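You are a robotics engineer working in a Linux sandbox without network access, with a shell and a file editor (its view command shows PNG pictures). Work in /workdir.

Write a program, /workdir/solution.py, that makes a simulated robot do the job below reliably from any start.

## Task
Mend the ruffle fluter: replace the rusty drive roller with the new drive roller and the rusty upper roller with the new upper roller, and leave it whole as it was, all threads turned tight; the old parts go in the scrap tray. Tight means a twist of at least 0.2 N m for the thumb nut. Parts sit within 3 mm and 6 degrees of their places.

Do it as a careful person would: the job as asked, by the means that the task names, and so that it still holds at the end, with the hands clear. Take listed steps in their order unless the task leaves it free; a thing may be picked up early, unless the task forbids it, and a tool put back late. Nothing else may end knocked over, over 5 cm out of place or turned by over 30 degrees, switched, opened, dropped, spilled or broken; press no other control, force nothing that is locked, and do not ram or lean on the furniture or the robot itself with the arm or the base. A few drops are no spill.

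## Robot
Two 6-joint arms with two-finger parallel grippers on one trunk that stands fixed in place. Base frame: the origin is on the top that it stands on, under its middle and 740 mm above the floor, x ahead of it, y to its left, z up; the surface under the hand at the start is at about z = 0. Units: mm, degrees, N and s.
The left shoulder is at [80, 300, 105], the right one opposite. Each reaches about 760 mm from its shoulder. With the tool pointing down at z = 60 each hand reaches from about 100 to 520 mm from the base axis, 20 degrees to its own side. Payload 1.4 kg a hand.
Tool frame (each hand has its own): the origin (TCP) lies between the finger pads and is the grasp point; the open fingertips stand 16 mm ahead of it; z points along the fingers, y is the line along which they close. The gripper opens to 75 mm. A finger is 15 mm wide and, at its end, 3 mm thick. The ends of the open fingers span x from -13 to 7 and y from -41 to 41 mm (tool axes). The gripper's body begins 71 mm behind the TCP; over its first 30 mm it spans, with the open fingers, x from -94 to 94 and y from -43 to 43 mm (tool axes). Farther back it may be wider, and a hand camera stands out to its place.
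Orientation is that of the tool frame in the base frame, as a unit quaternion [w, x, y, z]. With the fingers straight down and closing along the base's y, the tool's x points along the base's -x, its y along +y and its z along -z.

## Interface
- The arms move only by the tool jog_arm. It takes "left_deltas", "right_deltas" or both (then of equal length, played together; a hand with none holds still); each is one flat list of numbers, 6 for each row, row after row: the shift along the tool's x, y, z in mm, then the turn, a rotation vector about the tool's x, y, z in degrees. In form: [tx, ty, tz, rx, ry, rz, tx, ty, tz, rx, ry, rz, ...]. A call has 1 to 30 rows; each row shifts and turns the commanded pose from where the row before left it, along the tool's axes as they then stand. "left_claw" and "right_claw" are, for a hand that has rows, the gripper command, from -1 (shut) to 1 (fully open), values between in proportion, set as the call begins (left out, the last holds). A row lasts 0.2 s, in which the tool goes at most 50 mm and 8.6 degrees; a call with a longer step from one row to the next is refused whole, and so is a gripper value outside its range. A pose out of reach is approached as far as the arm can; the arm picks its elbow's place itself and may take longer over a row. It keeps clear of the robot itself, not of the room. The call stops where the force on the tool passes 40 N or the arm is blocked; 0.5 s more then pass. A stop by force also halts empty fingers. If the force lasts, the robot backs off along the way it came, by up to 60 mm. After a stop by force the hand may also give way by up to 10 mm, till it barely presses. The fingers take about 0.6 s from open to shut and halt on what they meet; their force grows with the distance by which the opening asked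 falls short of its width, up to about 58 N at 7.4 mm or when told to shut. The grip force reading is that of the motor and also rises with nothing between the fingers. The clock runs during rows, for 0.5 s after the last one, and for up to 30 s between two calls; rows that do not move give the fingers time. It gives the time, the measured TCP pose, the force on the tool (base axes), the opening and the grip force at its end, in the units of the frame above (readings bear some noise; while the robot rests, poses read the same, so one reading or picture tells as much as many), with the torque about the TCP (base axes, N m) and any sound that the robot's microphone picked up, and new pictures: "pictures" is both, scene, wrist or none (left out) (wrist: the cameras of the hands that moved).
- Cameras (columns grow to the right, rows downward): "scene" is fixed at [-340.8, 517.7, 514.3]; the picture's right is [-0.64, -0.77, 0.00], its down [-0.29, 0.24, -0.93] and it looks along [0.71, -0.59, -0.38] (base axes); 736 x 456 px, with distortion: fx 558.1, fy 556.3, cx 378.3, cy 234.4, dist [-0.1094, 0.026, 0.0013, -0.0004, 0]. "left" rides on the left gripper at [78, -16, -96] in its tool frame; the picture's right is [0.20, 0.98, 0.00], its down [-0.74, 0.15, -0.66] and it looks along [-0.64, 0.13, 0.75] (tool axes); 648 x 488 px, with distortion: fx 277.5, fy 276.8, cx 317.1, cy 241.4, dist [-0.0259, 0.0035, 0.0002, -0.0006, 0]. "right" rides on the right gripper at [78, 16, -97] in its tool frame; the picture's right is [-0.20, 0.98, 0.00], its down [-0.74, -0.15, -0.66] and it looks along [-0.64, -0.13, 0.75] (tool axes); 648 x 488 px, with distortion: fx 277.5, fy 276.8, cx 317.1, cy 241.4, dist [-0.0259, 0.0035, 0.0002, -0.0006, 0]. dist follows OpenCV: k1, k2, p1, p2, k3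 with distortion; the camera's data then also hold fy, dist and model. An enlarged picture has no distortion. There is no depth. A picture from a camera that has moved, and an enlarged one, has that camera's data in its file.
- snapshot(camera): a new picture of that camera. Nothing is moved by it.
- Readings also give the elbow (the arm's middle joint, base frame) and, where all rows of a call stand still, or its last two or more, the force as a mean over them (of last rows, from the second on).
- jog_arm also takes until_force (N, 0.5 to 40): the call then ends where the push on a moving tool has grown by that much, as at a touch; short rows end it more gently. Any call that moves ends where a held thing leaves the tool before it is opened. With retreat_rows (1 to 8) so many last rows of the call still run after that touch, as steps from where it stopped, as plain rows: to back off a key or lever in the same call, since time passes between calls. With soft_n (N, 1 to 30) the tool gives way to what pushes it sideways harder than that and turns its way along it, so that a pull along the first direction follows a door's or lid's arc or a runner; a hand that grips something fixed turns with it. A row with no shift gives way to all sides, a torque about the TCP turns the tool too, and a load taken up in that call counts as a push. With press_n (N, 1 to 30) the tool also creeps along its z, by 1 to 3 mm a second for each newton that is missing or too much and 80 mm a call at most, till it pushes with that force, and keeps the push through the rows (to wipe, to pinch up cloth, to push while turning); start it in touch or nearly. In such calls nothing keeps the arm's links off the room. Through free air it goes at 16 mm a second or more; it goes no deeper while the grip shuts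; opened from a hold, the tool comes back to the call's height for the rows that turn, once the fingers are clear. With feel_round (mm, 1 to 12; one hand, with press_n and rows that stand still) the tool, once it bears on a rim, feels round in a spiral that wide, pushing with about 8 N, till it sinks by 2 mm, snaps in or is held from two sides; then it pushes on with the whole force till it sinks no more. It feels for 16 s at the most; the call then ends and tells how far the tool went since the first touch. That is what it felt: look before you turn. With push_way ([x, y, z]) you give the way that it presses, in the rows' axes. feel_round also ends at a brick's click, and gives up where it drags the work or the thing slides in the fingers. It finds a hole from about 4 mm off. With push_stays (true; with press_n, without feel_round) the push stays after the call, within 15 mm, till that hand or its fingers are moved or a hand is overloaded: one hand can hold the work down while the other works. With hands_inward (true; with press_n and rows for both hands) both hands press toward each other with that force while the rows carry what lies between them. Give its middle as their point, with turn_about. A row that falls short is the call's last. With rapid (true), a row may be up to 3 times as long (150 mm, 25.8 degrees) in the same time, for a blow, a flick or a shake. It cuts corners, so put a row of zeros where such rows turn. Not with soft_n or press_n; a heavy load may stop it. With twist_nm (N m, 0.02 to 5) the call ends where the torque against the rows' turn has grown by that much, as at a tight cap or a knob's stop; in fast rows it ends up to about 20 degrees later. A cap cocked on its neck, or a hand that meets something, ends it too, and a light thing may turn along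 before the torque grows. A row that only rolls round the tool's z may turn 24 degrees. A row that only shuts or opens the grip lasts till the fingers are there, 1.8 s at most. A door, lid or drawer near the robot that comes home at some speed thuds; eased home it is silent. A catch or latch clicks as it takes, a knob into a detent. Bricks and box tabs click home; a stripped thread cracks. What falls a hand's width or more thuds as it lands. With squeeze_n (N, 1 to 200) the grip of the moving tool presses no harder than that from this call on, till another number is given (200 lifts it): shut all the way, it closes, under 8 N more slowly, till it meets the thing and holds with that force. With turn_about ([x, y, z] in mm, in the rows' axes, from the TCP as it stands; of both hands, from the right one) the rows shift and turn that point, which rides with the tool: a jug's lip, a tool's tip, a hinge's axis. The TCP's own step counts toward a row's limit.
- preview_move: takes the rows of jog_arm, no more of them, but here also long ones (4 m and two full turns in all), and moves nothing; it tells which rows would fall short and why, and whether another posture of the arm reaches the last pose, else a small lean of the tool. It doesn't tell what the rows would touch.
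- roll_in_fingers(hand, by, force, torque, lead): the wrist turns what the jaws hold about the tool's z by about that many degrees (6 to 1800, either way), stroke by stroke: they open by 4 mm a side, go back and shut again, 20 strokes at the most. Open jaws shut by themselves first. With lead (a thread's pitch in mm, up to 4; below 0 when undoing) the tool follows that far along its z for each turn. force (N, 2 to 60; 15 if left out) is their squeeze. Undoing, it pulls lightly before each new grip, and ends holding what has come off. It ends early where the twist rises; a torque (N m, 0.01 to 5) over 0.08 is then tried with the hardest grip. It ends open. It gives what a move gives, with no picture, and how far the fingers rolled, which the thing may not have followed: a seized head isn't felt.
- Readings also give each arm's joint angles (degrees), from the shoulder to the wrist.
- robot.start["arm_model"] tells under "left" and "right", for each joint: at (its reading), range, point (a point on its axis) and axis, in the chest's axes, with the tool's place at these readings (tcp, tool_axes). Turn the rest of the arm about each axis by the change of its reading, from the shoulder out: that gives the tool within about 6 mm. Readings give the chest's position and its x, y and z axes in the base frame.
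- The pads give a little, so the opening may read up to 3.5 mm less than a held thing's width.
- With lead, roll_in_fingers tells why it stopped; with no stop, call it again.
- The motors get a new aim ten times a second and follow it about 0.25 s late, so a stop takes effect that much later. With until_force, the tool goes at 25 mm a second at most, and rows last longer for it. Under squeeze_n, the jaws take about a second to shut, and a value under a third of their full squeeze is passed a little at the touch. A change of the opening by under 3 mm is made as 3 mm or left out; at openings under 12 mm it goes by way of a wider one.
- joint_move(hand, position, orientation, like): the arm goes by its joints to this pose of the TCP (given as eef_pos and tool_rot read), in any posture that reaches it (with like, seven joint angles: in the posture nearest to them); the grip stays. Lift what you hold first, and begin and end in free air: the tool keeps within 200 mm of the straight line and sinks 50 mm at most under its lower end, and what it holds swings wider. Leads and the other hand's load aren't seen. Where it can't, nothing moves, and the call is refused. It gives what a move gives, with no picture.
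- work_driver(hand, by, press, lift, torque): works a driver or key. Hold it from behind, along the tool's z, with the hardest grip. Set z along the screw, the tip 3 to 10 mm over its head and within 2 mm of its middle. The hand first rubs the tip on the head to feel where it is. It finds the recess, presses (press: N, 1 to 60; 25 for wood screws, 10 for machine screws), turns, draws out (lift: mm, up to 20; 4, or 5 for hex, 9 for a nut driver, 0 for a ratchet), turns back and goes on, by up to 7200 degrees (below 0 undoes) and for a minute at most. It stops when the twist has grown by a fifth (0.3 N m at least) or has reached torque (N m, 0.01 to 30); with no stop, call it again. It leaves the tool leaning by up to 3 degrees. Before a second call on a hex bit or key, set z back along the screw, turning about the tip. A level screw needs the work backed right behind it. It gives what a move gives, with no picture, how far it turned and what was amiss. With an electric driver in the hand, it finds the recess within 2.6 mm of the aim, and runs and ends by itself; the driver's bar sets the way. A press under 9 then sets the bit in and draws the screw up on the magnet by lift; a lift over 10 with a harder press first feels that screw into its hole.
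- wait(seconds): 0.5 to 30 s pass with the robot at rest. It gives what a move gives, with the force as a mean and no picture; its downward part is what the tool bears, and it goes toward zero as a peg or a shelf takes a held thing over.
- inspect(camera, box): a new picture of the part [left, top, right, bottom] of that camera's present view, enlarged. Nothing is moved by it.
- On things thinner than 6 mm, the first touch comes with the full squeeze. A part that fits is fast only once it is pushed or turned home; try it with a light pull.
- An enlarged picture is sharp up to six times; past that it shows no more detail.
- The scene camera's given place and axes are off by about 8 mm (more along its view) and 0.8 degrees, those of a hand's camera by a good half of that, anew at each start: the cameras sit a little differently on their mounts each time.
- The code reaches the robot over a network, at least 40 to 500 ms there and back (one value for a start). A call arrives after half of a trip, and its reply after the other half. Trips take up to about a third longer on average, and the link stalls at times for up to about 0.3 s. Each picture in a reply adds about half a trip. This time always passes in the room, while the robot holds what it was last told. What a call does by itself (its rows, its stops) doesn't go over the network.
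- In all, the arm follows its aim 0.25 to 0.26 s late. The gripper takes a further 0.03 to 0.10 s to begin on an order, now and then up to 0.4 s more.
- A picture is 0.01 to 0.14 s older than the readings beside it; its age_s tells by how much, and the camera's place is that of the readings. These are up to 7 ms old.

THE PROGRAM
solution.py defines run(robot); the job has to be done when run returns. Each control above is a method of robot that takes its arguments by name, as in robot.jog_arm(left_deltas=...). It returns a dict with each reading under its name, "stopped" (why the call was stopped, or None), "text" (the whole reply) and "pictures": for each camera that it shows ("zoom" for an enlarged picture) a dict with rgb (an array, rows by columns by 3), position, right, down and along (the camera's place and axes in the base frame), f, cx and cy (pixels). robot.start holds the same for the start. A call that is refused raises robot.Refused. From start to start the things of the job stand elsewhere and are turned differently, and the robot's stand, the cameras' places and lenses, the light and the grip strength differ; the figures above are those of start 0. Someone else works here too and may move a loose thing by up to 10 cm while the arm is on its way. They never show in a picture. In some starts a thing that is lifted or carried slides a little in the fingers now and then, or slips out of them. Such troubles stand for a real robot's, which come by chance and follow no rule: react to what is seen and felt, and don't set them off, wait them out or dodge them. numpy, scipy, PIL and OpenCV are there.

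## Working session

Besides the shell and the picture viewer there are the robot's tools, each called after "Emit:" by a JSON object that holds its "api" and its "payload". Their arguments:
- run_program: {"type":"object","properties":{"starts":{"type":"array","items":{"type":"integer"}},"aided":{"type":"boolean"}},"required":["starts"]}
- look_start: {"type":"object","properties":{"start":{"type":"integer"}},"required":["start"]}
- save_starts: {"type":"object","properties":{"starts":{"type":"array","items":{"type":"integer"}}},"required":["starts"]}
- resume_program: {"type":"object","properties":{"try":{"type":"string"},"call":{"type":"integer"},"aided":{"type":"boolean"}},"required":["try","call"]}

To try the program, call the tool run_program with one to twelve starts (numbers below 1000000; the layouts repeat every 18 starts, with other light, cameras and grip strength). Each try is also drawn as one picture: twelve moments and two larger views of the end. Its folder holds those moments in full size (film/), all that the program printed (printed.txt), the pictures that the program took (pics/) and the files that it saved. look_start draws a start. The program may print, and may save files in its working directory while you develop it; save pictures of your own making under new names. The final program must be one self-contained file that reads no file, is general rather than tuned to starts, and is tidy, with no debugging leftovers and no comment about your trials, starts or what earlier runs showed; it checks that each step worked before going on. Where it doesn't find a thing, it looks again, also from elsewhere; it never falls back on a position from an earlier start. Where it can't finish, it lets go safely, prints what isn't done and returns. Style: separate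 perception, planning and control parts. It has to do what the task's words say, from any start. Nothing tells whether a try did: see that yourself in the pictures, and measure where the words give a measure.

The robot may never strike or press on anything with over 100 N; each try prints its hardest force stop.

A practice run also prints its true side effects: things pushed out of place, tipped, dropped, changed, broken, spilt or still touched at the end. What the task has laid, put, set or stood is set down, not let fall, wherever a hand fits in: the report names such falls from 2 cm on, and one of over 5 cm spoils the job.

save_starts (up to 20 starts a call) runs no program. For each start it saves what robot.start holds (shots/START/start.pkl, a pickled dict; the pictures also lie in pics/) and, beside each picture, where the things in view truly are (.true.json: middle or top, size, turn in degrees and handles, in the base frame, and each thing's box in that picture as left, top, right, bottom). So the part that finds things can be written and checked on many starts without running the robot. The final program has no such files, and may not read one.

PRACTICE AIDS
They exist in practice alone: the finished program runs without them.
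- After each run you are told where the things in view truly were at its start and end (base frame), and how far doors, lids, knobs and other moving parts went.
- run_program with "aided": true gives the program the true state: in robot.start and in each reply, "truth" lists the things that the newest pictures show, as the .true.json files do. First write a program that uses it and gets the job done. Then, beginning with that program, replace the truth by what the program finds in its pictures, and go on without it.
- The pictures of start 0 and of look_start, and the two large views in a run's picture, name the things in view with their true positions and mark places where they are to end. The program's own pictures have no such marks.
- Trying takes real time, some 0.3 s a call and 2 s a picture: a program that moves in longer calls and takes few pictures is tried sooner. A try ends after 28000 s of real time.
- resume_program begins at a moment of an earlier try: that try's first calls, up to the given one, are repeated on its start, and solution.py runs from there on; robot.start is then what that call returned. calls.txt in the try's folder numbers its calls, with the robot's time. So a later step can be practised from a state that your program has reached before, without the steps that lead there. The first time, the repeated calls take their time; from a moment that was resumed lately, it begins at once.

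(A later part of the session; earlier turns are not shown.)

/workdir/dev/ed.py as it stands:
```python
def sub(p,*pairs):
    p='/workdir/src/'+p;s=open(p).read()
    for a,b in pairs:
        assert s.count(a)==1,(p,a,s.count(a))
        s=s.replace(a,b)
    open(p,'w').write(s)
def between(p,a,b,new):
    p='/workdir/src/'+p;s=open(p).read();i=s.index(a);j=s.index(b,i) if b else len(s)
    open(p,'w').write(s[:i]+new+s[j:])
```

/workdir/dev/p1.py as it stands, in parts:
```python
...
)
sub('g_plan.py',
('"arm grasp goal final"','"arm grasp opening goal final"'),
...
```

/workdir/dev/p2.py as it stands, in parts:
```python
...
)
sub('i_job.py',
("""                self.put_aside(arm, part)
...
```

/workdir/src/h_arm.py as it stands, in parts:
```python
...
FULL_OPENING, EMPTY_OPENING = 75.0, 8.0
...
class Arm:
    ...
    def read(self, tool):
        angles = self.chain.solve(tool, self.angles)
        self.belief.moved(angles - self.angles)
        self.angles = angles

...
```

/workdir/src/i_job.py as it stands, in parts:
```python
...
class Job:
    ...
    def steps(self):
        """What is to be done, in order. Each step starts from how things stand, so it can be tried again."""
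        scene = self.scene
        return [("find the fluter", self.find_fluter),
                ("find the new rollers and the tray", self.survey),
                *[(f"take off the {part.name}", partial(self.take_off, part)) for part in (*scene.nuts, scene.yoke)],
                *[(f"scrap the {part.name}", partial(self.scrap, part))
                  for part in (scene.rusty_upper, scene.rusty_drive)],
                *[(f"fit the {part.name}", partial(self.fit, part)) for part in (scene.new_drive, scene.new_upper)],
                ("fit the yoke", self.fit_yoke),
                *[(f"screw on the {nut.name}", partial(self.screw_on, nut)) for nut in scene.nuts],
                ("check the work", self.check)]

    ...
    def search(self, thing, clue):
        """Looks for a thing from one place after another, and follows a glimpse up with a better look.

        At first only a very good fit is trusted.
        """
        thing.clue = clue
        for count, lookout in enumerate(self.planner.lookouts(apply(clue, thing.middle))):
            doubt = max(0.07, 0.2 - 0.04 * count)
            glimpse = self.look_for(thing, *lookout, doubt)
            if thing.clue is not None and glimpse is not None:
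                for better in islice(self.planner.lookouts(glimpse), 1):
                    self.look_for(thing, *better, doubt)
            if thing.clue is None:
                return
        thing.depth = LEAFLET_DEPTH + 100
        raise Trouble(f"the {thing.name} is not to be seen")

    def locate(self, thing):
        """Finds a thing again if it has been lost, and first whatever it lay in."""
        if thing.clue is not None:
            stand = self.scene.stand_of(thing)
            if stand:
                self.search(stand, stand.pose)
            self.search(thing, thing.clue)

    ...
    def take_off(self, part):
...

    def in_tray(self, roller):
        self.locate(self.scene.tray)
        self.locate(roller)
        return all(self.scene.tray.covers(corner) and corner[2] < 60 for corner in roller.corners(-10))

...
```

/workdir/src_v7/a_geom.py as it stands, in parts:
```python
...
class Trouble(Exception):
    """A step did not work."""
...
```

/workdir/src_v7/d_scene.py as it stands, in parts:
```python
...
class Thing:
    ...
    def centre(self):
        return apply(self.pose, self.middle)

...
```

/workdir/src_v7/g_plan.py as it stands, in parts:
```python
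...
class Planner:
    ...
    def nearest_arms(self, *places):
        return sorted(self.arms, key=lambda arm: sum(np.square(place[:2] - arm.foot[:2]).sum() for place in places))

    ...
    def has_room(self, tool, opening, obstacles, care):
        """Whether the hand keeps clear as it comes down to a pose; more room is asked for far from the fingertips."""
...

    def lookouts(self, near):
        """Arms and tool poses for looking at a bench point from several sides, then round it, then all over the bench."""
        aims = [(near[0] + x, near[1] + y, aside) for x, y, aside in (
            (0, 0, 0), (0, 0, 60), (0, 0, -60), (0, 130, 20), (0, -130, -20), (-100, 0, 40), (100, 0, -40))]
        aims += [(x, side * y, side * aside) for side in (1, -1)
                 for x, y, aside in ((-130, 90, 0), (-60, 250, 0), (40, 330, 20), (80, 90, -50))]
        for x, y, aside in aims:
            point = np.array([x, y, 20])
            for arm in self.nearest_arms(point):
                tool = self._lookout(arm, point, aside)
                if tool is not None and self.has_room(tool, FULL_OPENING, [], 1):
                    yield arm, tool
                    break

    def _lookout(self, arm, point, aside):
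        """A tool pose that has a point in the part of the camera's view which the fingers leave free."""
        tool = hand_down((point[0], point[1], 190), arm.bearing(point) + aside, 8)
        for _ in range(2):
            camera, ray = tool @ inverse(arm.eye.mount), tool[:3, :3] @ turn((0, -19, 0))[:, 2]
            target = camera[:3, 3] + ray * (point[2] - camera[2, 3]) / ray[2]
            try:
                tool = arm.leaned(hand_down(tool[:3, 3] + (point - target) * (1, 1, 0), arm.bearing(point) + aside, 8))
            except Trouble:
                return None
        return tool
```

```bash
cd /workdir; cat src/h_arm.py src/f_eye.py src/z_run.py
```

```text
# ================================================================ control: one arm

FRICTION_LAG = np.array([0.33, 0.66, 0.48, 0.58, 0.42, 0.44])
FULL_OPENING, EMPTY_OPENING = 75.0, 8.0
CRUISE_HEIGHT = 180


def rows_between(start, end, rapid):
    """The fewest rows for jog_arm that lead from one pose to another."""
    twist = twist_of(inverse(start) @ end)
    count = int(max(np.linalg.norm(twist[:3]) / 49, np.linalg.norm(twist[3:]) / (25 if rapid else 8.5))) + 1
    poses = [from_twist(twist * step / count) for step in range(count + 1)]
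    return [twist_of(inverse(a) @ b) for a, b in zip(poses, poses[1:])]


def line_between(start, end, stride):
    twist = twist_of(inverse(start) @ end)
    count = int(max(np.linalg.norm(twist[:3]) / stride, np.linalg.norm(twist[3:]) / 6)) + 1
    return [start @ from_twist(twist * step / count) for step in range(1, count + 1)]


class Arm:
    def __init__(self, robot, hand, scene):
        self.robot, self.hand = robot, hand
        self.side = 1 if hand == "left" else -1
        self.chain = Chain(robot.start, hand)
        self.belief = Belief(self.chain, np.eye(4))
        self.eye = Eye(robot, self, scene)
        self.angles = self.chain.rest.copy()
        self.note(robot.start)
        self.command, self.pent_up = self.angles.copy(), np.zeros(6)
        self.balks = []

    # ---- readings

    def note(self, reply):
        self.opening = reply[self.hand + "_opening"]
        self.read(reading_pose(reply, self.hand))
        return reply

    def read(self, tool):
        angles = self.chain.solve(tool, self.angles)
        self.belief.moved(angles - self.angles)
        self.angles = angles

    @property
    def tool(self):
        return self.belief.tool(self.angles)

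    @property
    def strain(self):
        """How far to the side of the tool its command lies."""
        return np.linalg.norm((self.belief.tool(self.command) - self.tool)[:2, 3])

    def holds(self, part):
        return any(abs(self.opening - width) < 4 for width in part.widths)

    def steady_torque(self):
        """The torque on the tool in the bench's axes, as a mean at rest."""
        return self.belief.robot_frame[:3, :3] @ self.note(self.robot.wait(seconds=0.5))[self.hand + "_ft_torque"]

    # ---- reach

    @property
    def foot(self):
        return apply(self.belief.robot_frame, self.chain.points[0])

    def bearing(self, point):
        """The azimuth of a point as seen from the arm's foot."""
        return np.degrees(np.arctan2(point[1] - self.foot[1], point[0] - self.foot[0]))

    def angles_for(self, target):
        return self.belief.angles(target, self.chain.rest)

    def reaches(self, target, margin):
        angles, (low, high) = self.angles_for(target), self.belief.limits
        miss = np.abs(twist_of(inverse(self.belief.tool(angles)) @ target)).max()
        return min(*(angles - low), *(high - angles)) >= margin and miss < 0.1

    def leaned(self, target, pivot=None):
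        """The target, leaning about a bench point no more than the joints' limits demand."""
        if self.reaches(target, 3):
            return target
        point = np.zeros(3) if pivot is None else apply(inverse(target), pivot)

        def misses(angles):
            offset = inverse(target) @ self.belief.tool(angles)
            return np.r_[apply(offset, point) - point, 0.1 * turn_of(offset)]

        low, high = self.belief.limits
        bounds = low + 4, high - 3.5
        best = least_squares(misses, np.clip(self.chain.rest, *bounds), bounds=bounds, ftol=1e-4)
        if np.linalg.norm(best.fun) > 6:
            raise Trouble("a place is out of reach")
        return self.belief.tool(best.x)

    def holding(self, part, where):
        """The tool pose that puts a held part at a pose."""
        return self.leaned(where @ inverse(part.grip), where[:3, 3])

    def has_balked_near(self, target):
        """Whether the arm has failed to get to a like pose before."""
        return any(np.linalg.norm(balk[:3, 3] - target[:3, 3]) < 60 and angle_of(inverse(balk) @ target) < 25
                   for balk in self.balks)

    # ---- motion

    def jog(self, rows, **options):
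        options[self.hand + "_deltas"] = [float(value) for row in rows for value in row]
        return self.note(self.robot.jog_arm(**options))

    def _within_limits(self, path):
        low, high = self.belief.limits
        return np.clip(path, low + 0.6, high - 0.6)

    def follow(self, path, **options):
        """Commands the joints through a path. Returns why it was stopped, if it was."""
        path = self._within_limits(path)
        tools = [self.chain.forward(angles)[0] for angles in [self.command, *path]]
        rows = [row for a, b in zip(tools, tools[1:]) for row in rows_between(a, b, options.get("rapid"))]
        for first in range(0, len(rows), 30):
            reply = self.jog(rows[first:first + 30], **options)
            if reply["stopped"] or "out of reach" in reply["text"]:
                self.command, self.pent_up = self.angles.copy(), np.zeros(6)
                return reply["stopped"] or "out of reach"
        self.command = path[-1]
        return None

    def _drag(self, path, touching=False, **options):
        """Takes the joints through a path, with the command running ahead of them by their friction.

        In free air, whatever else then lies between command and joints is put down to load or drift.
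        """
        path, commands, lead = self._within_limits(path), [], self.command - self.angles
        for before, after in zip([self.angles, *path], path):
            lead = np.clip(lead + 3 * (after - before), -FRICTION_LAG, FRICTION_LAG)
            commands.append(after + lead)
        had_hold = self.opening > EMPTY_OPENING
        stopped = self.follow(commands, **options)
        if not stopped and not touching and np.abs(path[-1] - self.angles).max() > 3:
            stopped = self.follow([self.command + np.clip(path[-1] - self.angles, -4, 4)])
        if stopped and had_hold and self.opening < EMPTY_OPENING:
            raise Trouble(f"a part slipped from the {self.hand} hand")
        if not touching and np.abs(path[-1] - self.angles).max() > (1.5 if stopped else 3):
            self.balks.append(self.belief.tool(path[-1]))
            raise Trouble(f"the {self.hand} arm was held up")
        if not stopped and not touching:
            self._rebase(lead + np.clip(0.6 * (self.command - self.angles - lead), -0.3, 0.3))
        return stopped

    def _rebase(self, lead):
        """Takes the command to be so far ahead of the joints. Should the rest be a touch after all, it is pent up."""
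        self.pent_up += self.command - self.angles - lead
        self.command = self.angles + lead

    def _joint_path(self, poses, start):
        path = [start]
        for target in poses:
            path.append(self.belief.angles(target, path[-1]))
            if np.abs(path[-1] - path[-2]).max() > 35:
                raise Trouble(f"a move leads out of the {self.hand} arm's reach")
        return path[1:]

    def sweep(self, poses, **options):
        """Takes the tool through bench poses, one for each row."""
        return self._drag(self._joint_path(poses, self.angles), **options)

    def move(self, target, stride=12.0, **options):
        """Takes the tool along a line to a bench pose, so many mm in a row."""
        return self.sweep(line_between(self.tool, target, stride), **options)

    def travel(self, target):
        """Takes the tool to a bench pose: up, across above everything on the bench, and down."""
        here = self.tool
        if np.linalg.norm(target[:2, 3] - here[:2, 3]) < 15 and angle_of(inverse(here) @ target) < 20:
            self.move(target, 20)
        else:
            up, over = (self.leaned(raised(end, max(0, CRUISE_HEIGHT - end[2, 3]))) for end in (here, target))
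            path = self._joint_path(line_between(here, up, 25), self.angles)
            change = self.angles_for(over) - path[-1]
            count = int(np.abs(change / (4, 5, 6, 7, 7, 7.5)).max()) + 1
            path += [path[-1] + change * step / count for step in range(1, count + 1)]
            self._drag(path + self._joint_path(line_between(over, target, 22), path[-1]))
        self.pent_up = np.zeros(6)

    def rise(self, height, stride=15, **options):
        self.move(self.leaned(raised(self.tool, height)), stride, **options)

    def nudge(self, motion):
        """Moves the command by a small motion in the bench frame, whatever holds the tool back."""
        return self.follow([self.belief.angles(motion @ self.belief.tool(self.command), self.command)])

    def relax(self):
        """Stops pressing on whatever the tool touches."""
        return self.follow([self.angles])

    def back_off(self):
        """Gives up all the pressure that may have been pent up since the last travel."""
        self._rebase(self.command - self.angles + self.pent_up)
        self.relax()

    def miss(self, target):
        """How far the tool is from a target; height counts for less, and a degree for about a millimetre."""
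        shift = (target[:3, 3] - self.tool[:3, 3]) * (1, 1, 0.5)
        return max(np.linalg.norm(shift), angle_of(inverse(self.tool) @ target) / 0.8)

    def settle(self, target, within, tries=4):
        """Works the tool through the joints' friction onto a target in free air."""
        for _ in range(tries):
            if self.miss(target) < within:
                return
            change = self.angles_for(target) - self.angles
            if np.abs(change).max() > 1.2:
                self.move(target)
            else:
                self.follow([self.command + 0.9 * change])
                self._rebase(np.clip(self.command - self.angles, -1.8 * FRICTION_LAG, 1.8 * FRICTION_LAG))

    def grip(self, opening):
        claw = float(np.clip(2 * opening / FULL_OPENING - 1, -1, 1))
        self.jog([np.zeros(6)], **{self.hand + "_claw": claw})

# ================================================================ perception: the camera on a wrist

FIXED = spread(*[0.05] * 6)
SURE_FIND = 0.78
Sighting = namedtuple("Sighting", "match where lever expected")
Find = namedtuple("Find", "sighting view where in_view coloured quality")


def looseness(thing, where, shift, yaw, rise=0.3, tilt=0.2):
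    """Covariance, in the frame of a thing at a bench pose, of its sliding and turning on its support."""
    lever = adjoint(pose(thing.middle, where[:3, :3].T))
    return lever @ spread(shift, shift, rise, tilt, tilt, yaw) @ lever.T


class Eye:
    """Takes pictures from where its arm stands, and corrects the scene and the arm's belief by them."""

    def __init__(self, robot, arm, scene):
        self.robot, self.arm, self.scene = robot, arm, scene
        picture = robot.start["pictures"][arm.hand]
        self.wide = View(picture)
        self.tint = tint_of(self.wide)
        self.given_mount = inverse(camera_pose(picture)) @ reading_pose(robot.start, arm.hand)
        self.mount = self.given_mount

    @property
    def camera(self):
        return self.arm.tool @ inverse(self.mount)

    def look(self, points=None):
        """A picture, enlarged to the given bench points where there are any."""
        hand = self.arm.hand
        if points is None:
            picture = self.robot.snapshot(camera=hand)["pictures"][hand]
        else:
            picture = self.robot.inspect(camera=hand, box=self._box_round(points))["pictures"]["zoom"]
        self.arm.read(camera_pose(picture) @ self.given_mount)
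        view = View(picture, self.tint)
        view.hide_gripper(self.mount, self.arm.opening)
        return view

    def _box_round(self, points):
        whole = self.wide.size
        pixels = np.clip(self.wide.project(apply(inverse(self.camera), points)), 0, whole)
        size = whole * np.clip((np.ptp(pixels, axis=0) / whole).max() * 1.1, 1 / 6, 1)
        corner = np.clip((pixels.min(0) + pixels.max(0) - size) / 2, 0, whole - size)
        return [int(value) for value in (*corner, *(corner + size))]

    def calibrate(self):
        """Finds how the camera sits on its mount from the outline of the fingers. Tells whether it could."""
        opening = self.arm.opening
        tips = [on_finger(FINGER_OUTLINE, side, opening + 30) for side in (-1, 1)]
        view = self.look(apply(self.arm.tool, np.vstack(tips + [[(20, 0, 30)]])))
        view.free[:] = 1
        lever = adjoint(inverse(self.given_mount))
        found = match(view, lambda tool: finger_edges(view, tool, opening), self.given_mount,
                      lever @ spread(3.5, 3.5, 5, 0.3, 0.3, 0.3) @ lever.T)
        if found.score > 0.7:
            self.mount = found.pose
        return found.score > 0.7

    def fit(self, view, solids, where, covariance, others):
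        """Fits solids near a bench pose, allowing for the covariance of that and for the doubt about the arm."""
        belief, to_camera = self.arm.belief, inverse(self.camera)
        lever = -adjoint(inverse(where) @ self.arm.tool) @ belief.sensitivity(self.arm.angles)
        expected = lever @ belief.covariance @ lever.T + covariance
        found = match(view, edges_of(view, solids, placed(others, to_camera)), to_camera @ where, expected)
        return Sighting(found, where, lever, expected)

    def accept(self, sighting):
        """Corrects the belief by a fit, and returns the bench pose of what was fitted."""
        innovation = twist_of(inverse(sighting.where) @ self.camera @ sighting.match.pose)
        self.arm.belief.learn(sighting.lever, sighting.expected, innovation, sighting.match.covariance)
        return self.camera @ sighting.match.pose

    def anchor(self, view=None, without=None):
        """Corrects the belief by the sight of the bolted-down fluter. Tells whether that was seen."""
        parts = [part for part in self.scene.fluter() if part is not without]
        sighting = self.fit(view or self.look(), self.scene.solids(parts), np.eye(4), FIXED,
                            self.scene.solids_besides(parts))
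        if sighting.match.score >= GOOD_FIT:
            self.accept(sighting)
        return sighting.match.score >= GOOD_FIT

    def find_fluter(self):
        """Ties a belief that knows only the robot's frame to the bench. Tells whether it could."""
        arm, yoke, view = self.arm, self.scene.yoke, self.look()
        camera = self.camera
        for pixels in patches(view, camera, yoke.material, 2 * yoke.area)[:4]:
            arm.belief = Belief(arm.chain, footprint(on_level(view, camera, pixels, yoke.centre[2] + 4)))
            if self.anchor(view):
                return True
        arm.belief = Belief(arm.chain, np.eye(4))
        return False

    def weigh(self, view, thing, where, *leeway):
        """Fits a thing near a pose, and rates the fit by its edges, its colours and how much of it is in view."""
        others = self.scene.solids_besides([thing])
        sighting = self.fit(view, thing.solids, where, looseness(thing, where, *leeway), others)
        found = sighting.match
        in_view, coloured = coverage(view, placed(thing.solids, found.pose), placed(others, inverse(self.camera)))
        return Find(sighting, view, self.camera @ found.pose, in_view, coloured,
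                    found.score * coloured * (0.3 + 0.7 * in_view))

    def spot(self, thing, shift, yaw, rise=0.3, tilt=0.2, doubt=0.0):
        """Looks at a thing where it is believed to rest. Tells whether it is there; doubt asks for a better fit."""
        if thing.askew:
            rise, tilt = max(rise, 3), max(tilt, 4)
        find = self.weigh(self.look(thing.corners(4 + shift)), thing, thing.pose, shift, yaw, rise, tilt)
        if find.sighting.match.score < thing.good_fit + doubt or find.coloured < 0.5:
            return False
        self.scene.update(thing, self.accept(find.sighting))
        return True

    def gauge(self, thing):
        """Measures how a held thing lies between the fingers, where it may have slid. Tells whether it could."""
        view = self.look(thing.corners(10))
        lever = adjoint(inverse(thing.grip) @ pose((0, 0, 8)))
        others = placed(self.scene.solids_besides([thing]), inverse(self.camera))
        best = None
        for slide, swivel, cant in ((2.5, 3, 0.6), (6, 10, 200 / thing.size)):
            found = match(view, edges_of(view, thing.solids, others), self.mount @ thing.grip,
                          lever @ spread(slide, 0.6, slide, cant, swivel, cant) @ lever.T)
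            if best is None or found.score > best.score + 0.03:
                best = found
            if best.score > 0.78:
                break
        if best.score >= GOOD_FIT:
            thing.grip = inverse(self.mount) @ best.pose
        return best.score >= GOOD_FIT

    def slid_to(self, where, height):
        """A pose that looks nearly the same from here: moved along the line of sight to a height."""
        sight = where[:3, 3] - self.camera[:3, 3]
        return pose(sight * (height - where[2, 3]) / sight[2]) @ where

    def guesses(self, view, thing, pixels):
        """Poses of a thing that would give a patch: on the bench top, or on top of something else."""
        supports = [] if isinstance(thing, Stand) else self.scene.supports()
        found = []
        for support, height in [(None, 0)] + supports:
            height += support.pose[2, 3] if support else 0
            place = footprint(on_level(view, self.camera, pixels, height + apply(thing.resting(), thing.middle)[2]))
            if support:
                likely = support.covers(place[:3, 3], 10)
            else:
                likely = not any(other.covers(place[:3, 3], -20) for other, _ in supports)
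            if likely and 0 < (inverse(self.arm.belief.robot_frame) @ place)[0, 3] < thing.depth:
                found += [raised(place, height) @ way for way in thing.ways_to_lie()]
        return found

    def sight(self, thing, doubt):
        """Looks for a lost thing all over the view: at its haunts, and at patches of its colour.

        A clear sight ends its being lost. Returns the bench point of the best glimpse, if there was any.
        """
        view = self.look()
        self.anchor(view)
        groups = [group for group in self.scene.haunts(thing)
                  if view.shows(apply(inverse(self.camera), thing.corners(0, group[0]))).any()]
        outlines = patches(view, self.camera, thing.material, thing.area, self.scene.solids_besides([thing]))
        groups += islice(filter(None, (self.guesses(view, thing, pixels) for pixels in outlines)), 3)
        best, level = self._best_find(thing, groups)
        if best is None:
            return None
        if best.sighting.match.score > thing.good_fit + doubt and min(best.in_view, best.coloured) > 0.57:
            where = self.accept(best.sighting)
            thing.stayed = thing.pose is not None and thing.is_at(where, 5, 8)
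            thing.askew = not level
            self.scene.update(thing, where)
        return apply(best.where, thing.middle)

    def _best_find(self, thing, groups):
        """The best fit to groups of guesses, if any is plausible, and whether it has the thing lying level."""
        finds, best = [], None
        for guesses in groups:
            view = self.look(thing.corners(20, guesses[0]))
            finds += [self.weigh(view, thing, guess, 0.05 * thing.size + 3, 8) for guess in guesses]
            finds = sorted((find for find in finds if find.coloured > 0.3), key=lambda find: -find.quality)
            best = next((find for find in finds if self._can_rest(thing, find.where)), None)
            if best and best.quality > SURE_FIND:
                return best, True
        if finds and not isinstance(thing, Stand):
            finds = sorted(finds[:3] + self._seesawed(thing, finds[0]), key=lambda find: -find.quality)
            for find in sorted((self._propped(thing, find) for find in finds[:3]), key=lambda find: -find.quality):
                if self._can_rest(thing, find.where) and find.quality > (best.quality + 0.08 if best else 0):
                    return find, False
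        return best, True

    def _seesawed(self, thing, find):
        """Fits that look like a find, but have one end of a long thing lying on something higher."""
        finds = []
        for tilt in thing.seesaw_tilts:
            where = find.where @ pose(thing.middle, turn((tilt, 0, 0))) @ pose(-thing.middle)
            where = self.slid_to(where, where[2, 3] + thing.bottom(find.where) - thing.bottom(where))
            finds.append(self.weigh(find.view, thing, where, 6, 4, 1.5, 2.5))
        return finds

    def _propped(self, thing, find):
        """A find, bettered by letting the thing rise and tilt."""
        for _ in range(4):
            freer = self.weigh(find.view, thing, find.where, 4, 8, 6, 600 / thing.size)
            sinks = self._can_rest(thing, find.where) and not self._can_rest(thing, freer.where)
            if sinks or freer.quality < find.quality + 0.01:
                break
            find = freer
        return find

    def _can_rest(self, thing, where):
        """Whether a thing so placed neither floats nor is sunk in the bench top or in what it could not push aside."""
        lesser = [other for other in self.scene.things if other is thing or other.size < thing.size / 3]
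        others = [] if isinstance(thing, Stand) else self.scene.solids_besides(lesser)
        return -25 < overlap(placed(thing.solids, where), others) < 5.5

def run(robot):
    job = Job(robot)
    steps = job.steps()
    for index, (_, step) in enumerate(steps):
        try:
            job.insist(step)
        except job.setbacks as trouble:
            print(f"Stopped: {trouble}. Not done: " + "; ".join(name for name, _ in steps[index:]) + ".")
            with suppress(*job.setbacks):
                job.insist(job.leave)
            return
    print("The fluter is mended and the rusty rollers are in the scrap tray.")
```

```bash
cd /workdir; cat src/b_models.py; cat dev/job.py; cat dev/mk.sh; cat dev/x8.py; cat /tmp/t55.out
```

```text
# ================================================================ perception: what things look like

COLOURS = {
    "table": (130, 128, 115), "black": (32, 32, 32), "red": (123, 39, 36), "brass": (135, 98, 25),
    "steel": (175, 175, 170), "rust": (78, 38, 26), "rusty knob": (50, 26, 22),
    "wood": (155, 103, 52), "blue": (38, 75, 125), "mirror": (175, 175, 170),
}
MATERIALS = list(COLOURS)


def shade(rgb):
    """Log brightness and two log chroma channels: steps in them hardly depend on the light."""
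    log = np.log(np.asarray(rgb, np.float32) + 12)
    return np.stack([log.mean(-1), 1.5 * (log[..., 0] - log[..., 1]), log[..., 1] - log[..., 2]], -1)


SHADES = shade(list(COLOURS.values()))
# How far a material's brightness can be relied on: brass ranges from shadow to glare.
STEADINESS = np.array([0.3 if name == "brass" else 1 for name in MATERIALS])
DARK = 4.35

Solid = namedtuple("Solid", "round pose half material bevel")


def block(xs, ys, zs, material, bevel=0.5):
    spans = np.array([xs, ys, zs], float)
    return Solid(False, pose(spans.mean(1)), np.ptp(spans, axis=1) / 2, MATERIALS.index(material), bevel)


def peg(x, y, zs, diameter, material):
    """An upright cylinder."""
    half = np.array([diameter, diameter, np.ptp(zs)]) / 2
    return Solid(True, pose((x, y, np.mean(zs))), half, MATERIALS.index(material), 0)


def shaft(ys, diameter, material):
    """A cylinder on the y axis."""
    return peg(0, 0, ys, diameter, material)._replace(pose=pose((0, np.mean(ys), 0), turn((90, 0, 0))))


def placed(solids, where):
    return [solid._replace(pose=where @ solid.pose) for solid in solids]


def corners_of(solid):
    return apply(solid.pose, box_corners(-solid.half, solid.half))


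def bottom_of(solid):
    steepness = np.abs(solid.pose[2, :3])
    if solid.round:
        steepness[:2] = np.hypot(*steepness[:2]), 0
    return solid.pose[2, 3] - steepness @ solid.half


def gaps(points, solids):
    """How far each point is from the nearest solid; below 0 inside one."""
    least = np.full(len(points), np.inf)
    for solid in solids:
        local = np.abs(apply(inverse(solid.pose), points))
        if solid.round:
            local[:, 0], local[:, 1] = np.hypot(local[:, 0], local[:, 1]), 0
        beyond = local - solid.half
        least = np.minimum(least, np.linalg.norm(np.maximum(beyond, 0), axis=1) + np.minimum(beyond.max(1), 0))
    return least


def overlap(solids, others):
    """How deep solids reach into the bench top or into others; thin ones, such as studs, are passed over."""
    bulky = [other for other in others if other.half.min() > 3.5]
    depths = [-bottom_of(solid) for solid in solids]
    for solid in solids:
        radius = solid.half.min()
        core = (solid.half - radius) * (not solid.round, not solid.round, 1)
        depths.append(radius - gaps(apply(solid.pose, grid(*np.linspace(-core, core, 5).T)), bulky).min())
    return max(depths)


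STUDS = {"left": (-21, 74), "right": (21, -74)}
BASE_TOP, POST_TOP, PLATE_TOP, STUD_TOP = 15.5, 89, 95, 107
NUT_HEIGHT, PITCH, THREAD_LENGTH = 34, 1.0, 6.0


def frame_shape():
    solids = [block((-49.7, 49.7), (-99.7, 99.7), (0, BASE_TOP), "black", 2.5)]
    for end in (-1, 1):
        ys = (61 * end, 85 * end)
        solids += [block((-30, 30), ys, (15, 47), "black"),
                   block((-30, -5.5), ys, (47, POST_TOP), "black"),
                   block((5.5, 30), ys, (47, POST_TOP), "black"),
                   block((-12, 12), (95 * end, 121.8 * end), (0, 6.5), "black"),
                   peg(0, 112 * end, (6.5, 9), 9, "steel")]
    return solids + [peg(x, y, (POST_TOP, STUD_TOP), 6, "steel") for x, y in STUDS.values()]


def yoke_shape():
    """Origin: the middle of the plane that its feet stand on."""
    solids = [block((-7.8, 7.8), (-68, 68), (12.5, 24), "red", 1.5)]
    for end in (-1, 1):
        solids += [block((-30, 30), (61.5 * end, 85 * end), (0, 6), "red"),
                   block((-8, 8), (63 * end, 72 * end), (6, 18), "red", 1)]
    return solids


def nut_shape():
    """Origin: the mouth of its thread."""
    return [peg(0, 0, (0, 24), 13.8, "brass"), peg(0, 0, (24, NUT_HEIGHT), 25.2, "brass")]


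def roller_shape(material, knob):
    """Origin: the middle of the fluted barrel. A steel roller's end faces mirror what lies under them."""
    solids = [shaft((-58.8, 58.8), 27.8, material), shaft((-60.2, 60.2), 24.8, material),
              shaft((60, 84.4), 10, material), shaft((-92 if knob else -84.4, -60), 10, material)]
    if knob:
        solids.append(shaft((-104, -92), 44.5, knob))
    if material == "steel":
        solids += [shaft((60.2 * end, 60.25 * end), 24.9, "mirror") for end in (-1, 1)]
        solids += [shaft((84.95 * end, 85 * end), 8.4, "mirror") for end in (1, -1)[:1 if knob else 2]]
    return solids


def cradle_shape():
    solids = [block((-75, 75), (-100, 100), (0, 8), "wood")]
    for end in (-1, 1):
        ys = (66 * end, 80 * end)
        solids.append(block((-59, 59), ys, (8, 30), "wood"))
        solids += [block((x - 3, x + 3), ys, (30, 37), "wood") for x in (-49, -31, 31, 49)]
    return solids


def tray_shape():
    solids = [block((-108, 108), (-123, 123), (0, 4), "blue")]
    for end in (-1, 1):
        solids += [block((105 * end, 110 * end), (-120, 120), (0, 30), "blue", 1.5),
                   block((-105, 105), (120 * end, 125 * end), (0, 30), "blue", 1.5)]
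    return solids


# The outline of the finger at +y as its camera sees it, with y counted from its pad.
FINGER_OUTLINE = np.array([(7.9, 19.2, -45), (7.3, 6.5, -12.9), (6.7, 2, 14.8), (5.4, -0.2, 15.2),
                           (-4.2, -0.4, 14.8), (-16.5, -0.4, 1), (-36, 0, -22)])
FINGER_HULLS = [np.array([(8, 0, 16), (8, 2.5, 16), (-5, 0, 16), (-5, 2.5, 16), (8, 0, -13), (8, 7, -13),
                          (-30, 0, -13), (-30, 7, -13)]),
                np.array([(8, 0, -13), (8, 7, -13), (-30, 0, -13), (-30, 7, -13), (9, 0, -65), (9, 29, -65),
                          (-94, 0, -55), (-94, 35, -55)])]
GRIPPER_HULL = grid((-94, 8), (-75, 75), (-68, -105))


def on_finger(points, side, opening):
    return (points + (0, opening / 2, 0)) * (1, side, 1)


@lru_cache(None)
def hand_points(opening):
    """Points on the fingers, the gripper's body, the camera and the wrist, in the tool frame."""
    levels, backs, thicknesses = (-60, -45, -13, 16), (-94, -68, -29, -5), (30, 19, 7, 3)
    finger = []
    for z in (16, 11, 5, -3, -13, -24, -36, -48, -60):
        back, thickness = np.interp(z, levels, backs), np.interp(z, levels, thicknesses)
        finger.append(grid(np.linspace(back, 7, 2 + int((7 - back) / 12)), (0, thickness), z))
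    body = grid(np.linspace(-94, 8, 7), np.linspace(-43, 43, 5), (-71, -105))
    camera = grid((35, 65, 95), (-33, 0, 33), (-79, -113))
    wrist = [apply(flat(-44, 0, 0, yaw), grid(30, 0, (-130, -165, -200, -240))) for yaw in range(0, 360, 45)]
    return np.vstack([on_finger(np.vstack(finger), side, opening) for side in (-1, 1)] + [body, camera, *wrist])

# ---- development runner
_DEPTH=[0];_JOB=[None]
def _short(a):
    if isinstance(a,(Arm,)): return a.hand
    if isinstance(a,Thing): return a.name
    if isinstance(a,np.ndarray): return str(twist_of(a).round(1).tolist()) if a.shape==(4,4) else str(a.round(1).tolist())
    if isinstance(a,float): return f'{a:.1f}'
    if isinstance(a,(View,)): return 'view'
    if isinstance(a,(tuple,list)): return '('+','.join(_short(x) for x in a)+')'
    if callable(a): return ''
    return str(a)
_ORG=[None]
def _truth(job,th):
    r=job.arms[0].robot;T=getattr(r,'truth',None)
    if not T or th.pose is None: return ''
    if _ORG[0] is None: _ORG[0]=_origin(job)
    key={'yoke':'fluter yoke','cradle':'roller cradle'}.get(th.name,'thumb nut' if 'nut' in th.name else th.name)
    c=apply(th.pose,(th.low+th.high)/2)+_ORG[0]
    c=[(np.linalg.norm(c-t['centre']),(c-t['centre']).round(1).tolist(),t['tilt']) for t in T if t['name']==key and 'centre' in t]
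    return f' err{min(c)[1]} tilt{min(c)[2]}' if c else ' (no truth)'
def _origin(job):
    o=inverse(job.arms[0].belief.robot_frame)[:3,3];return np.array([260 if o[0]<285 else 310,50*round(o[1]/50),0])
def _wrap(cls,name):
    f=getattr(cls,name)
    def g(self,*a,**k):
        quiet=cls is not Job or name in('gauge','check_held','swing','use','expect','locate','insist','in_tray')
        if not quiet: log('>'*(_DEPTH[0]+1),name,*map(_short,a))
        _DEPTH[0]+=1
        try: o=f(self,*a,**k)
        except (Trouble,ValueError) as e:
            if not hasattr(e,'told'): log('!!',name,repr(e) if isinstance(e,ValueError) else e,'call',_JOB[0].arms[0].robot.n);e.told=1
            raise
        finally: _DEPTH[0]-=1
        th=[x for x in a if isinstance(x,Thing)]
        if (cls is Eye or name=='seat') and th: log('  =',name,th[0].name,_short(o),_short(th[0].pose),_truth(_JOB[0],th[0]),('grip '+_short(th[0].grip)) if th[0].holder else '')
        if cls is Planner: log('  =',name,_short(o))
        if name=='anchor' and not o: log('  = anchor False')
        return o
    setattr(cls,name,g)
for _n,_f in list(Job.__dict__.items()):
    if callable(_f) and not _n.startswith('_') and _n!='steps': _wrap(Job,_n)
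for _n in('spot','gauge','sight','anchor'): _wrap(Eye,_n)
_wrap(Planner,'transfer')
_steps=Job.steps
def run_dev(robot,resume=None,until=99):
    robot=Spy(robot);first=0;job=None
    if resume: job,first=load(robot,*resume)
    init=Job.__init__
    def steps(self):
        _JOB[0]=self
        def mk(i,step):
            def go():
                if i<first or i>until: return
                step()
                if i<12: sb=self.setbacks;self.setbacks=None;save(robot,str(i+1),(self,i+1));self.setbacks=sb
            return go
        return [(n,mk(i,s)) for i,(n,s) in enumerate(_steps(self))]
    Job.steps=steps
    if job is not None:
        def init(self,r): self.__dict__=job.__dict__;self.setbacks=(Trouble,r.Refused)
        Job.__init__=init
    _run(robot)
_run=run
def run(robot): run_dev(robot,RESUME,UNTIL)
_drag0=Arm._drag
def _drag(self,path,touching=False,**k):
    try: return _drag0(self,path,touching,**k)
    finally:
        path=self._within_limits(path);r=np.abs(path[-1]-self.angles).max()
        if not touching and r>1.2: log(f'  RESID {r:.1f} n{len(path)}',(path[-1]-self.angles).round(1))
Arm._drag=_drag
#!/bin/bash
# usage: mk.sh [run step [until]] ; EXP=file adds an experiment
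cd /workdir; cat src/*.py dev/debug.py dev/job.py > solution.py
if [ -n "$1" ] && [ "$1" != - ]; then echo "RESUME=('$1','$2')" >> solution.py; grep "CHECKPOINT $2 " runs/$1/log.txt; else echo "RESUME=None" >> solution.py; fi
echo "UNTIL=${3:-99}" >> solution.py
[ -n "$EXP" ] && cat dev/$EXP >> solution.py
python3 -m py_compile solution.py; date
PLAN=[[(4,'drop',.55),(8,'drop',.6)],[(4,'drop',0),(7,'drop',0)],[(5,'drop',0),(9,'drop',.6)],[(6,'drop',.5),(10,'drop',1)],
[(7,'drop',.6),(11,'drop',.7)],[(8,'drop',1),(3,'drop',0)],[(9,'drop',1),(2,'drop',.1)],[(7,'drop',1),(5,'drop',.55)],
[(7,'move','cradle',(-50,-60,20)),(5,'move','tray',(50,-50,10)),(9,'move','yoke',(-30,80,25))],[(6,'drop',0),(8,'drop',0)],
[(7,'move','new_drive',(-80,-40,20)),(8,'drop',.8),(6,'move','tray',(-60,50,-10))],[(6,'drop',.25),(11,'drop',1)]]

# ---- fault injection: (step index, kind, argument)
def _claim():
    for i in range(100):
        try: _os.close(_os.open(f'/workdir/dev/claims/{i}',_os.O_CREAT|_os.O_EXCL));return i
        except FileExistsError: pass
_FAULTS=PLAN[_claim()%len(PLAN)];log('FAULTS',_FAULTS)
_ARMED=[None];_STEP=[-1];_FAULTS=list(_FAULTS)
_insist=Job.insist
def insist(self,step):
    _STEP[0]+=1
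    for f in [f for f in _FAULTS if f[0]==_STEP[0] and f[1]=='move']:
        _FAULTS.remove(f);th=getattr(self.scene,f[2]);log('!! INJECT',f)
        self.scene.update(th,flat(*f[3][:2])@th.pose@flat(0,0,0,f[3][2]))
    return _insist(self,step)
Job.insist=insist
_hover=Job.hover
def hover(self,arm,part,where):
    for f in [f for f in _FAULTS if f[0]==_STEP[0] and f[1]=='drop'][:1]:
        _FAULTS.remove(f);self.use(arm);_ARMED[0]=f[2]
    return _hover(self,arm,part,where)
Job.hover=hover
_follow=Arm.follow
def follow(self,path,**k):
    if _ARMED[0] is None: return _follow(self,path,**k)
    n=int(round(_ARMED[0]*len(path)));log('!! INJECT drop',_ARMED[0],n,len(path));_ARMED[0]=None
    if n: _follow(self,path[:n],**k)
    self.grip(min(75,self.opening+22));self.robot.wait(seconds=1.5);self.grip(0)
    return 'slipped' if self.opening<EMPTY_OPENING else _follow(self,path[n:] or path[-1:],**k)
Arm.follow=follow
```

```bash
cd /workdir; cat /tmp/t55.out; cat dev/t55.py; cat src/a_geom.py; cat dev/ed.py
```

```text
from t11 import *
from multiprocessing import Pool
def case(k):
    rng=np.random.default_rng(k);s=[0,1,4,5,6,7,10,16][k%8];J,S,o=layout(s);P=J.planner
    for th in S.nuts: th.put(P.parking_place(th))
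    S.yoke.put(P.parking_place(S.yoke));S.rusty_upper.put(P.tray_places(S.rusty_upper)[0]);S.rusty_drive.put(P.tray_places(S.rusty_drive)[0])
    th=S.nuts[k//8%2];kind=rng.choice(3,p=[.1,.2,.7])
    while 1:
        way=[th.resting(),th.resting(0,(0,180,0)),th.resting(rng.uniform(0,360),(0,75,0))][kind]
        w=flat(rng.uniform(-42,42),rng.uniform(-55,55),BASE_TOP)@way
        pts=np.vstack([apply(x.pose,np.array([(np.cos(a)*x.half[0],np.sin(a)*x.half[0],z*x.half[2]) for a in np.arange(0,6.28,.4) for z in(-1,0,1)])) for x in placed(th.solids,w)])
        if gaps(pts,S.solids_besides([th])).min()>-.2: break
    th.put(w);t=time.time();g=[P.parking_place(th)]
    for care in CARES:
        p=P._route(th,g,care)
        if p: break
    return ['up','down','lying'][kind],(care if p else 'FAIL'),'far' if th.centre[0]>0 else 'near',s,th.centre.round(),round(yaw_of(w)),round(time.time()-t)
if __name__=='__main__':
    R_=Pool(2).map(case,range(64))
    from collections import Counter
    for k,v in sorted(Counter((r[2],r[0],str(r[1])) for r in R_).items()): print(k,v)
    print([(r[0],r[3],r[4][:2].tolist(),r[5]) for r in R_ if r[1]=='FAIL'][:30])
"""Mends the ruffle fluter: both rusty rollers go to the scrap tray, the new ones take their places.

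Lengths are in mm and angles in degrees. Poses are 4x4 matrices. The bench frame is that of the
bolted-down fluter: origin under its middle, y along the rollers (the knob at -y), z up.
"""
from collections import namedtuple
from contextlib import suppress
from functools import lru_cache, partial
from itertools import islice

import cv2
import numpy as np
from scipy.optimize import least_squares
from scipy.spatial.transform import Rotation


class Trouble(Exception):
    """A step did not work."""


# ================================================================ geometry

def turn(degrees):
    """Rotation matrix of a rotation vector."""
    return cv2.Rodrigues(np.radians(np.asarray(degrees, float)))[0]


def turn_of(matrix):
    """Rotation vector of a rotation matrix or a pose."""
    return np.degrees(Rotation.from_matrix(matrix[:3, :3]).as_rotvec())


def angle_of(matrix):
    return np.linalg.norm(turn_of(matrix))


def pose(at=(0, 0, 0), rotation=None):
    result = np.eye(4)
    result[:3, 3] = at
    if rotation is not None:
        result[:3, :3] = rotation
    return result


def inverse(p):
    return pose(-p[:3, :3].T @ p[:3, 3], p[:3, :3].T)


def apply(p, points):
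    return np.asarray(points, float) @ p[:3, :3].T + p[:3, 3]


def from_twist(twist):
    return pose(twist[:3], turn(twist[3:]))


def twist_of(p):
    return np.r_[p[:3, 3], turn_of(p)]


def adjoint(p):
    """Carries small twists from the frame of a pose to its parent frame."""
    r = p[:3, :3]
    return np.block([[r, np.radians(np.cross(p[:3, 3], r.T).T)], [np.zeros((3, 3)), r]])


def flat(x, y, z=0.0, yaw=0.0):
    return pose((x, y, z), turn((0, 0, yaw)))


def raised(p, height):
    return pose((0, 0, height)) @ p


def yaw_of(p):
    return np.degrees(np.arctan2(-p[0, 1], p[1, 1]))


def unit(vector):
    return vector / (np.linalg.norm(vector, axis=-1, keepdims=True) + 1e-12)


def angle_between(a, b):
    return np.degrees(np.arccos(np.clip(unit(a) @ unit(b), -1, 1)))


def swing(a, b):
    """The least rotation that brings direction a to direction b."""
    return turn(unit(np.cross(a, b)) * angle_between(a, b))


def grid(*ticks):
    """Rows of all combinations of the given coordinates; the last one changes fastest."""
    return np.stack(np.meshgrid(*ticks, indexing="ij"), -1).reshape(-1, len(ticks)).astype(float)


def box_corners(low, high):
    return grid(*zip(low, high))


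def spread(*deviations):
    """Covariance of independent errors."""
    return np.diag(np.square(np.array(deviations, float)))


def hand_down(at, yaw=0.0, lean=0.0, toward=None):
    """Tool pose with the fingers down, leaning so that they point toward an azimuth.

    At yaw 0 the jaws close along y and the camera looks along +x.
    """
    azimuth = np.radians(yaw if toward is None else toward)
    leaning = turn(lean * np.array([np.sin(azimuth), -np.cos(azimuth), 0]))
    return pose(at, leaning @ turn((0, 0, yaw)) @ np.diag([-1.0, 1.0, -1.0]))

def sub(p,*pairs):
    p='/workdir/src/'+p;s=open(p).read()
    for a,b in pairs:
        assert s.count(a)==1,(p,a,s.count(a))
        s=s.replace(a,b)
    open(p,'w').write(s)
def between(p,a,b,new):
    p='/workdir/src/'+p;s=open(p).read();i=s.index(a);j=s.index(b,i) if b else len(s)
    open(p,'w').write(s[:i]+new+s[j:])
```

```bash
cd /workdir/dev; cat > e1.py <<'EOF'
from ed import *
sub('a_geom.py',('''    """A step did not work."""
''','''    """A step did not work."""


class Unseen(Trouble):
    """A search did not turn a thing up."""
'''))
sub('i_job.py',
('''raise Trouble(f"the {thing.name} is not to be seen")''','''raise Unseen(f"the {thing.name} is not to be seen")'''),
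('''                *[(f"take off the {part.name}", partial(self.take_off, part)) for part in (*scene.nuts, scene.yoke)],
''','''                *[(f"take off the {nut.name}", partial(self.take_off_nut, nut)) for nut in scene.nuts],
                ("take off the yoke", partial(self.take_off, scene.yoke)),
'''),
('''                *[(f"fit the {part.name}", partial(self.fit''','''                ("clear the frame", self.clear_frame),
                *[(f"fit the {part.name}", partial(self.fit'''),
('''    def in_tray(self, roller):''','''    def take_off_nut(self, nut):
        """One that has fallen down beside the rollers, or out of sight, waits till they are out of the way."""
        with suppress(Unseen):
            self.locate(nut)
            if nut.centre[2] > self.scene.rusty_drive.home[2, 3]:
                self.take_off(nut)

    def clear_frame(self):
        for nut in self.scene.nuts:
            self.take_off(nut)

    def in_tray(self, roller):'''))
between('g_plan.py','    def lookouts(self, near):','    def _lookout(','''    def lookouts(self, near):
        """Arms and tool poses for looking at a bench point from several sides, then round it, then all over the bench."""
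        aims = [(self.nearest_arms(near + (x, y, 0)), near[0] + x, near[1] + y, aside) for x, y, aside in (
            (0, 0, 0), (0, 0, 60), (0, 0, -60), (0, 130, 20), (0, -130, -20), (-100, 0, 40), (100, 0, -40))]
        aims += [([arm], x, arm.side * y, arm.side * aside) for arm in self.nearest_arms(near)
                 for x, y, aside in ((30, -10, -57), (-130, 90, 0), (-60, 250, 0), (40, 330, 20), (80, 90, -50))]
        for arms, x, y, aside in aims:
            for arm in arms:
                tool = self._lookout(arm, np.array([x, y, 20]), aside)
                if tool is not None and self.has_room(tool, FULL_OPENING, [], 1):
                    yield arm, tool
                    break

''')
EOF
PYTHONPATH=. python3 e1.py; sed -i 's/if i<12: sb=/if i<13: sb=/' job.py
python3 - <<'EOF'
import re
s=open('/workdir/dev/x8.py').read()
h,t=s.split('# ---- fault',1)
h=re.sub(r"\((\d+),'",lambda m:"(%d,'"%(int(m[1])+(int(m[1])>=7)),h)
open('/workdir/dev/x8.py','w').write(h+'# ---- fault'+t)
EOF
head -30 t11.py; cat /tmp/t55.out; cd ..; dev/mk.sh 036_start100 3
```

```text
from lib import *
import time,json
class R: Refused=KeyError;start=pickle.load(open('/workdir/shots/0/start.pkl','rb'))
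def layout(s):
    T={}
    for f in glob.glob(f'/workdir/shots/{s}/**/*.true.json',recursive=True):
        for t in (lambda d:d if isinstance(d,list) else d['things'])(json.load(open(f))):
            if 'centre' in t:T[t['name']]=t
    o=np.array(T['fluter yoke']['centre'])*(1,1,0);J=Job(R);S=J.scene
    for A in J.arms: A.belief=Belief(A.chain,flat(*o))
    c=T['roller cradle'];S.cradle.put(flat(*(c['centre']-o)[:2],0,c['yaw']+90));S.tray.put(flat(0,-290))
    S.new_drive.put(S.cradle.pose@flat(-40,0,35));S.new_upper.put(S.cradle.pose@flat(40,0,35))
    return J,S,o
if __name__=='__main__':
  for s in range(18):
    J,S,o=layout(s);P=J.planner;out=[];t=time.time()
    def do(th,g):
        for lee in CARES:
            p=P._route(th,g,lee)
            if p: break
        else: out.append('FAIL');th.put(g[0]);return
        th.put(p.goal);out.append(f"{p.arm.hand[0]}{angle_between(p.grasp[:3,2],-np.eye(3)[2]):.0f}"+(f'L{lee}' if lee!=1 else '')+('' if p.final else 'VIA')+(str((g[0][:2,3]+o[:2]).astype(int).tolist()) if g[0][2,3]==0 else ''))
    for th in(*S.nuts,S.yoke): do(th,[P.parking_place(th)])
    for th in(S.rusty_upper,S.rusty_drive): do(th,P.tray_places(th))
    for th in(S.new_drive,S.new_upper,S.yoke,*S.nuts): do(th,[th.home])
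    print(s,o[:2],*out,round(time.time()-t,1))
CHECKPOINT 3 call 138
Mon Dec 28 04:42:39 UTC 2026
```

Emit:
{"api": "resume_program", "payload": {"try": "036_start100", "call": 138, "aided": true}}

```text
start 100: the program ran to its end; ended at 1578 s after 603 calls; force stops 0; side effects: none; picture: runs/037_start100/film.png
truly, at the start (base frame, mm): new drive roller middle [274.0, 308.0, 35.0], turned 180.0 degrees; new upper roller middle [354.0, 317.0, 35.0], turned 180.0 degrees; fluter yoke middle [260.0, 50.0, 101.0], turned -90.0 degrees; thumb nut middle [239.0, 124.0, 112.0], turned -90.0 degrees; thumb nut middle [281.0, -24.0, 112.0], turned -90.0 degrees; rusty drive roller middle [260.0, 40.0, 52.0], turned 179.0 degrees; rusty upper roller middle [260.0, 50.0, 80.0], turned -177.0 degrees; scrap tray top [260.0, -240.0, 4.0], turned -90.0 degrees; roller cradle middle [313.0, 317.0, 19.0], turned -90.0 degrees; scrap tray middle [260.0, -240.0, 15.0], turned -90.0 degrees; leaflet middle [551.0, 125.0, 133.0], turned -95.0 degrees; fabric remnant middle [295.0, -560.0, 15.0], turned -93.0 degrees; fabric remnant middle [575.0, -560.0, 15.0], turned -87.0 degrees; fabric remnant middle [295.0, 660.0, 15.0], turned -88.0 degrees; fabric remnant middle [575.0, 660.0, 15.0], turned -91.0 degrees
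truly, at the end (base frame, mm): new drive roller middle [260.0, 41.0, 52.0], turned -180.0 degrees; new upper roller middle [260.0, 51.0, 80.0], turned 0.0 degrees; fluter yoke middle [261.0, 51.0, 101.0], turned -90.0 degrees; thumb nut middle [239.0, 124.0, 112.0], turned -140.0 degrees; thumb nut middle [281.0, -24.0, 112.0], turned -49.0 degrees; rusty drive roller middle [224.0, -236.0, 22.0], turned -24.0 degrees; rusty upper roller middle [289.0, -252.0, 18.0], turned -15.0 degrees; scrap tray top [260.0, -242.0, 4.0], turned -90.0 degrees; roller cradle middle [312.0, 317.0, 19.0], turned -90.0 degrees; fabric remnant middle [295.0, -560.0, 15.0], turned -93.0 degrees; scrap tray middle [260.0, -242.0, 15.0], turned -90.0 degrees; fabric remnant middle [295.0, 660.0, 15.0], turned -88.0 degrees; notions box middle [30.0, -622.0, 60.0], turned -180.0 degrees; fabric remnant middle [575.0, -560.0, 15.0], turned -87.0 degrees; leaflet middle [551.0, 125.0, 133.0], turned -95.0 degrees; notions box middle [30.0, 722.0, 60.0], turned 0.0 degrees
The fluter is mended and the rusty rollers are in the scrap tray.
```

```bash
cd /workdir; cat /tmp/t55.out; grep -n '!!\|^> \|transfer' runs/037_start100/log.txt | cut -c1-170 | head -60
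```

```text
('far', 'down', '0.5') 1
('far', 'down', '1') 3
('far', 'lying', '-0.5') 1
('far', 'lying', '0') 4
('far', 'lying', '0.2') 4
('far', 'lying', '0.5') 11
('far', 'lying', '1') 3
('far', 'lying', 'FAIL') 2
('far', 'up', '1') 2
('near', 'down', '0.5') 1
('near', 'down', '1') 5
('near', 'lying', '-0.5') 2
('near', 'lying', '0') 4
('near', 'lying', '0.2') 2
('near', 'lying', '0.5') 9
('near', 'lying', '1') 5
('near', 'lying', 'FAIL') 3
('near', 'up', '0.5') 1
('near', 'up', '1') 1
[('lying', 1, [-30.0, 49.0], -18), ('lying', 6, [40.0, -46.0], -176), ('lying', 10, [17.0, 40.0], 130), ('lying', 16, [-31.0, -42.0], -129), ('lying', 6, [-14.0, 41.0], 18)]
5:  = transfer (right,[-0.5, -0.5, 40.5, -66.7, 161.1, 3.5],45.5,[-150.0, -180.0, 0.0, 0.0, 0.0, 30.0],True)
110:!! hover a part slipped from the right hand call 217
164:  = transfer (left,[0.0, 1.0, 24.4, 122.0, 122.0, -10.7],36,[-90.0, -20.0, 0.0, 0.0, 0.0, 0.0],True)
198:  = transfer (right,[-0.0, -1.0, 5.9, -122.0, 122.0, 10.7],48,[30.5, -300.7, 18.6, -0.1, 0.2, -15.1],True)
238:  = transfer (right,[-0.0, -1.0, 5.9, -122.0, 122.0, 10.7],48,[-28.4, -279.7, 22.0, -3.6, 0.5, -14.8],True)
283:  = transfer (left,[-0.0, 1.0, 5.9, 122.0, 122.0, -10.7],48,[0.0, 0.0, 52.0, 0.0, 0.0, 0.0],True)
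333:  = transfer (left,[-0.0, -1.0, 5.9, -122.0, 122.0, 10.7],48,[0.0, 0.0, 80.0, -0.0, -0.0, 180.0],True)
378:  = transfer (left,[0.0, 1.0, 24.4, 122.0, 122.0, -10.7],36,[0.0, 0.0, 89.0, -0.0, -0.0, 0.0],True)
425:  = transfer (left,[-0.1, 0.1, 40.5, 45.8, 171.1, -1.2],45.5,[-21.0, 74.0, 95.0, -0.0, 0.0, -15.0],True)
579:  = transfer (right,[-5.4, -0.0, 34.9, 0.0, 138.0, -0.0],45.5,[-120.0, 100.0, 0.0, 0.0, 0.0, 75.0],False)
587:!! expect the right thumb nut is not where it was call 501
628:  = transfer (right,[-8.0, 0.0, 29.0, -0.0, 90.0, 0.0],45.5,[-131.6, 88.4, 6.7, -29.4, 70.9, 38.3],False)
689:  = transfer (left,[-5.9, 0.0, 34.5, -0.0, 133.0, 0.0],45.5,[-120.0, 100.0, 0.0, 0.0, 0.0, 0.0],False)
730:  = transfer (left,[0.3, 1.3, 40.4, 138.2, 106.0, -10.9],45.5,[21.0, -74.0, 95.0, 0.0, -0.0, 45.0],True)
```

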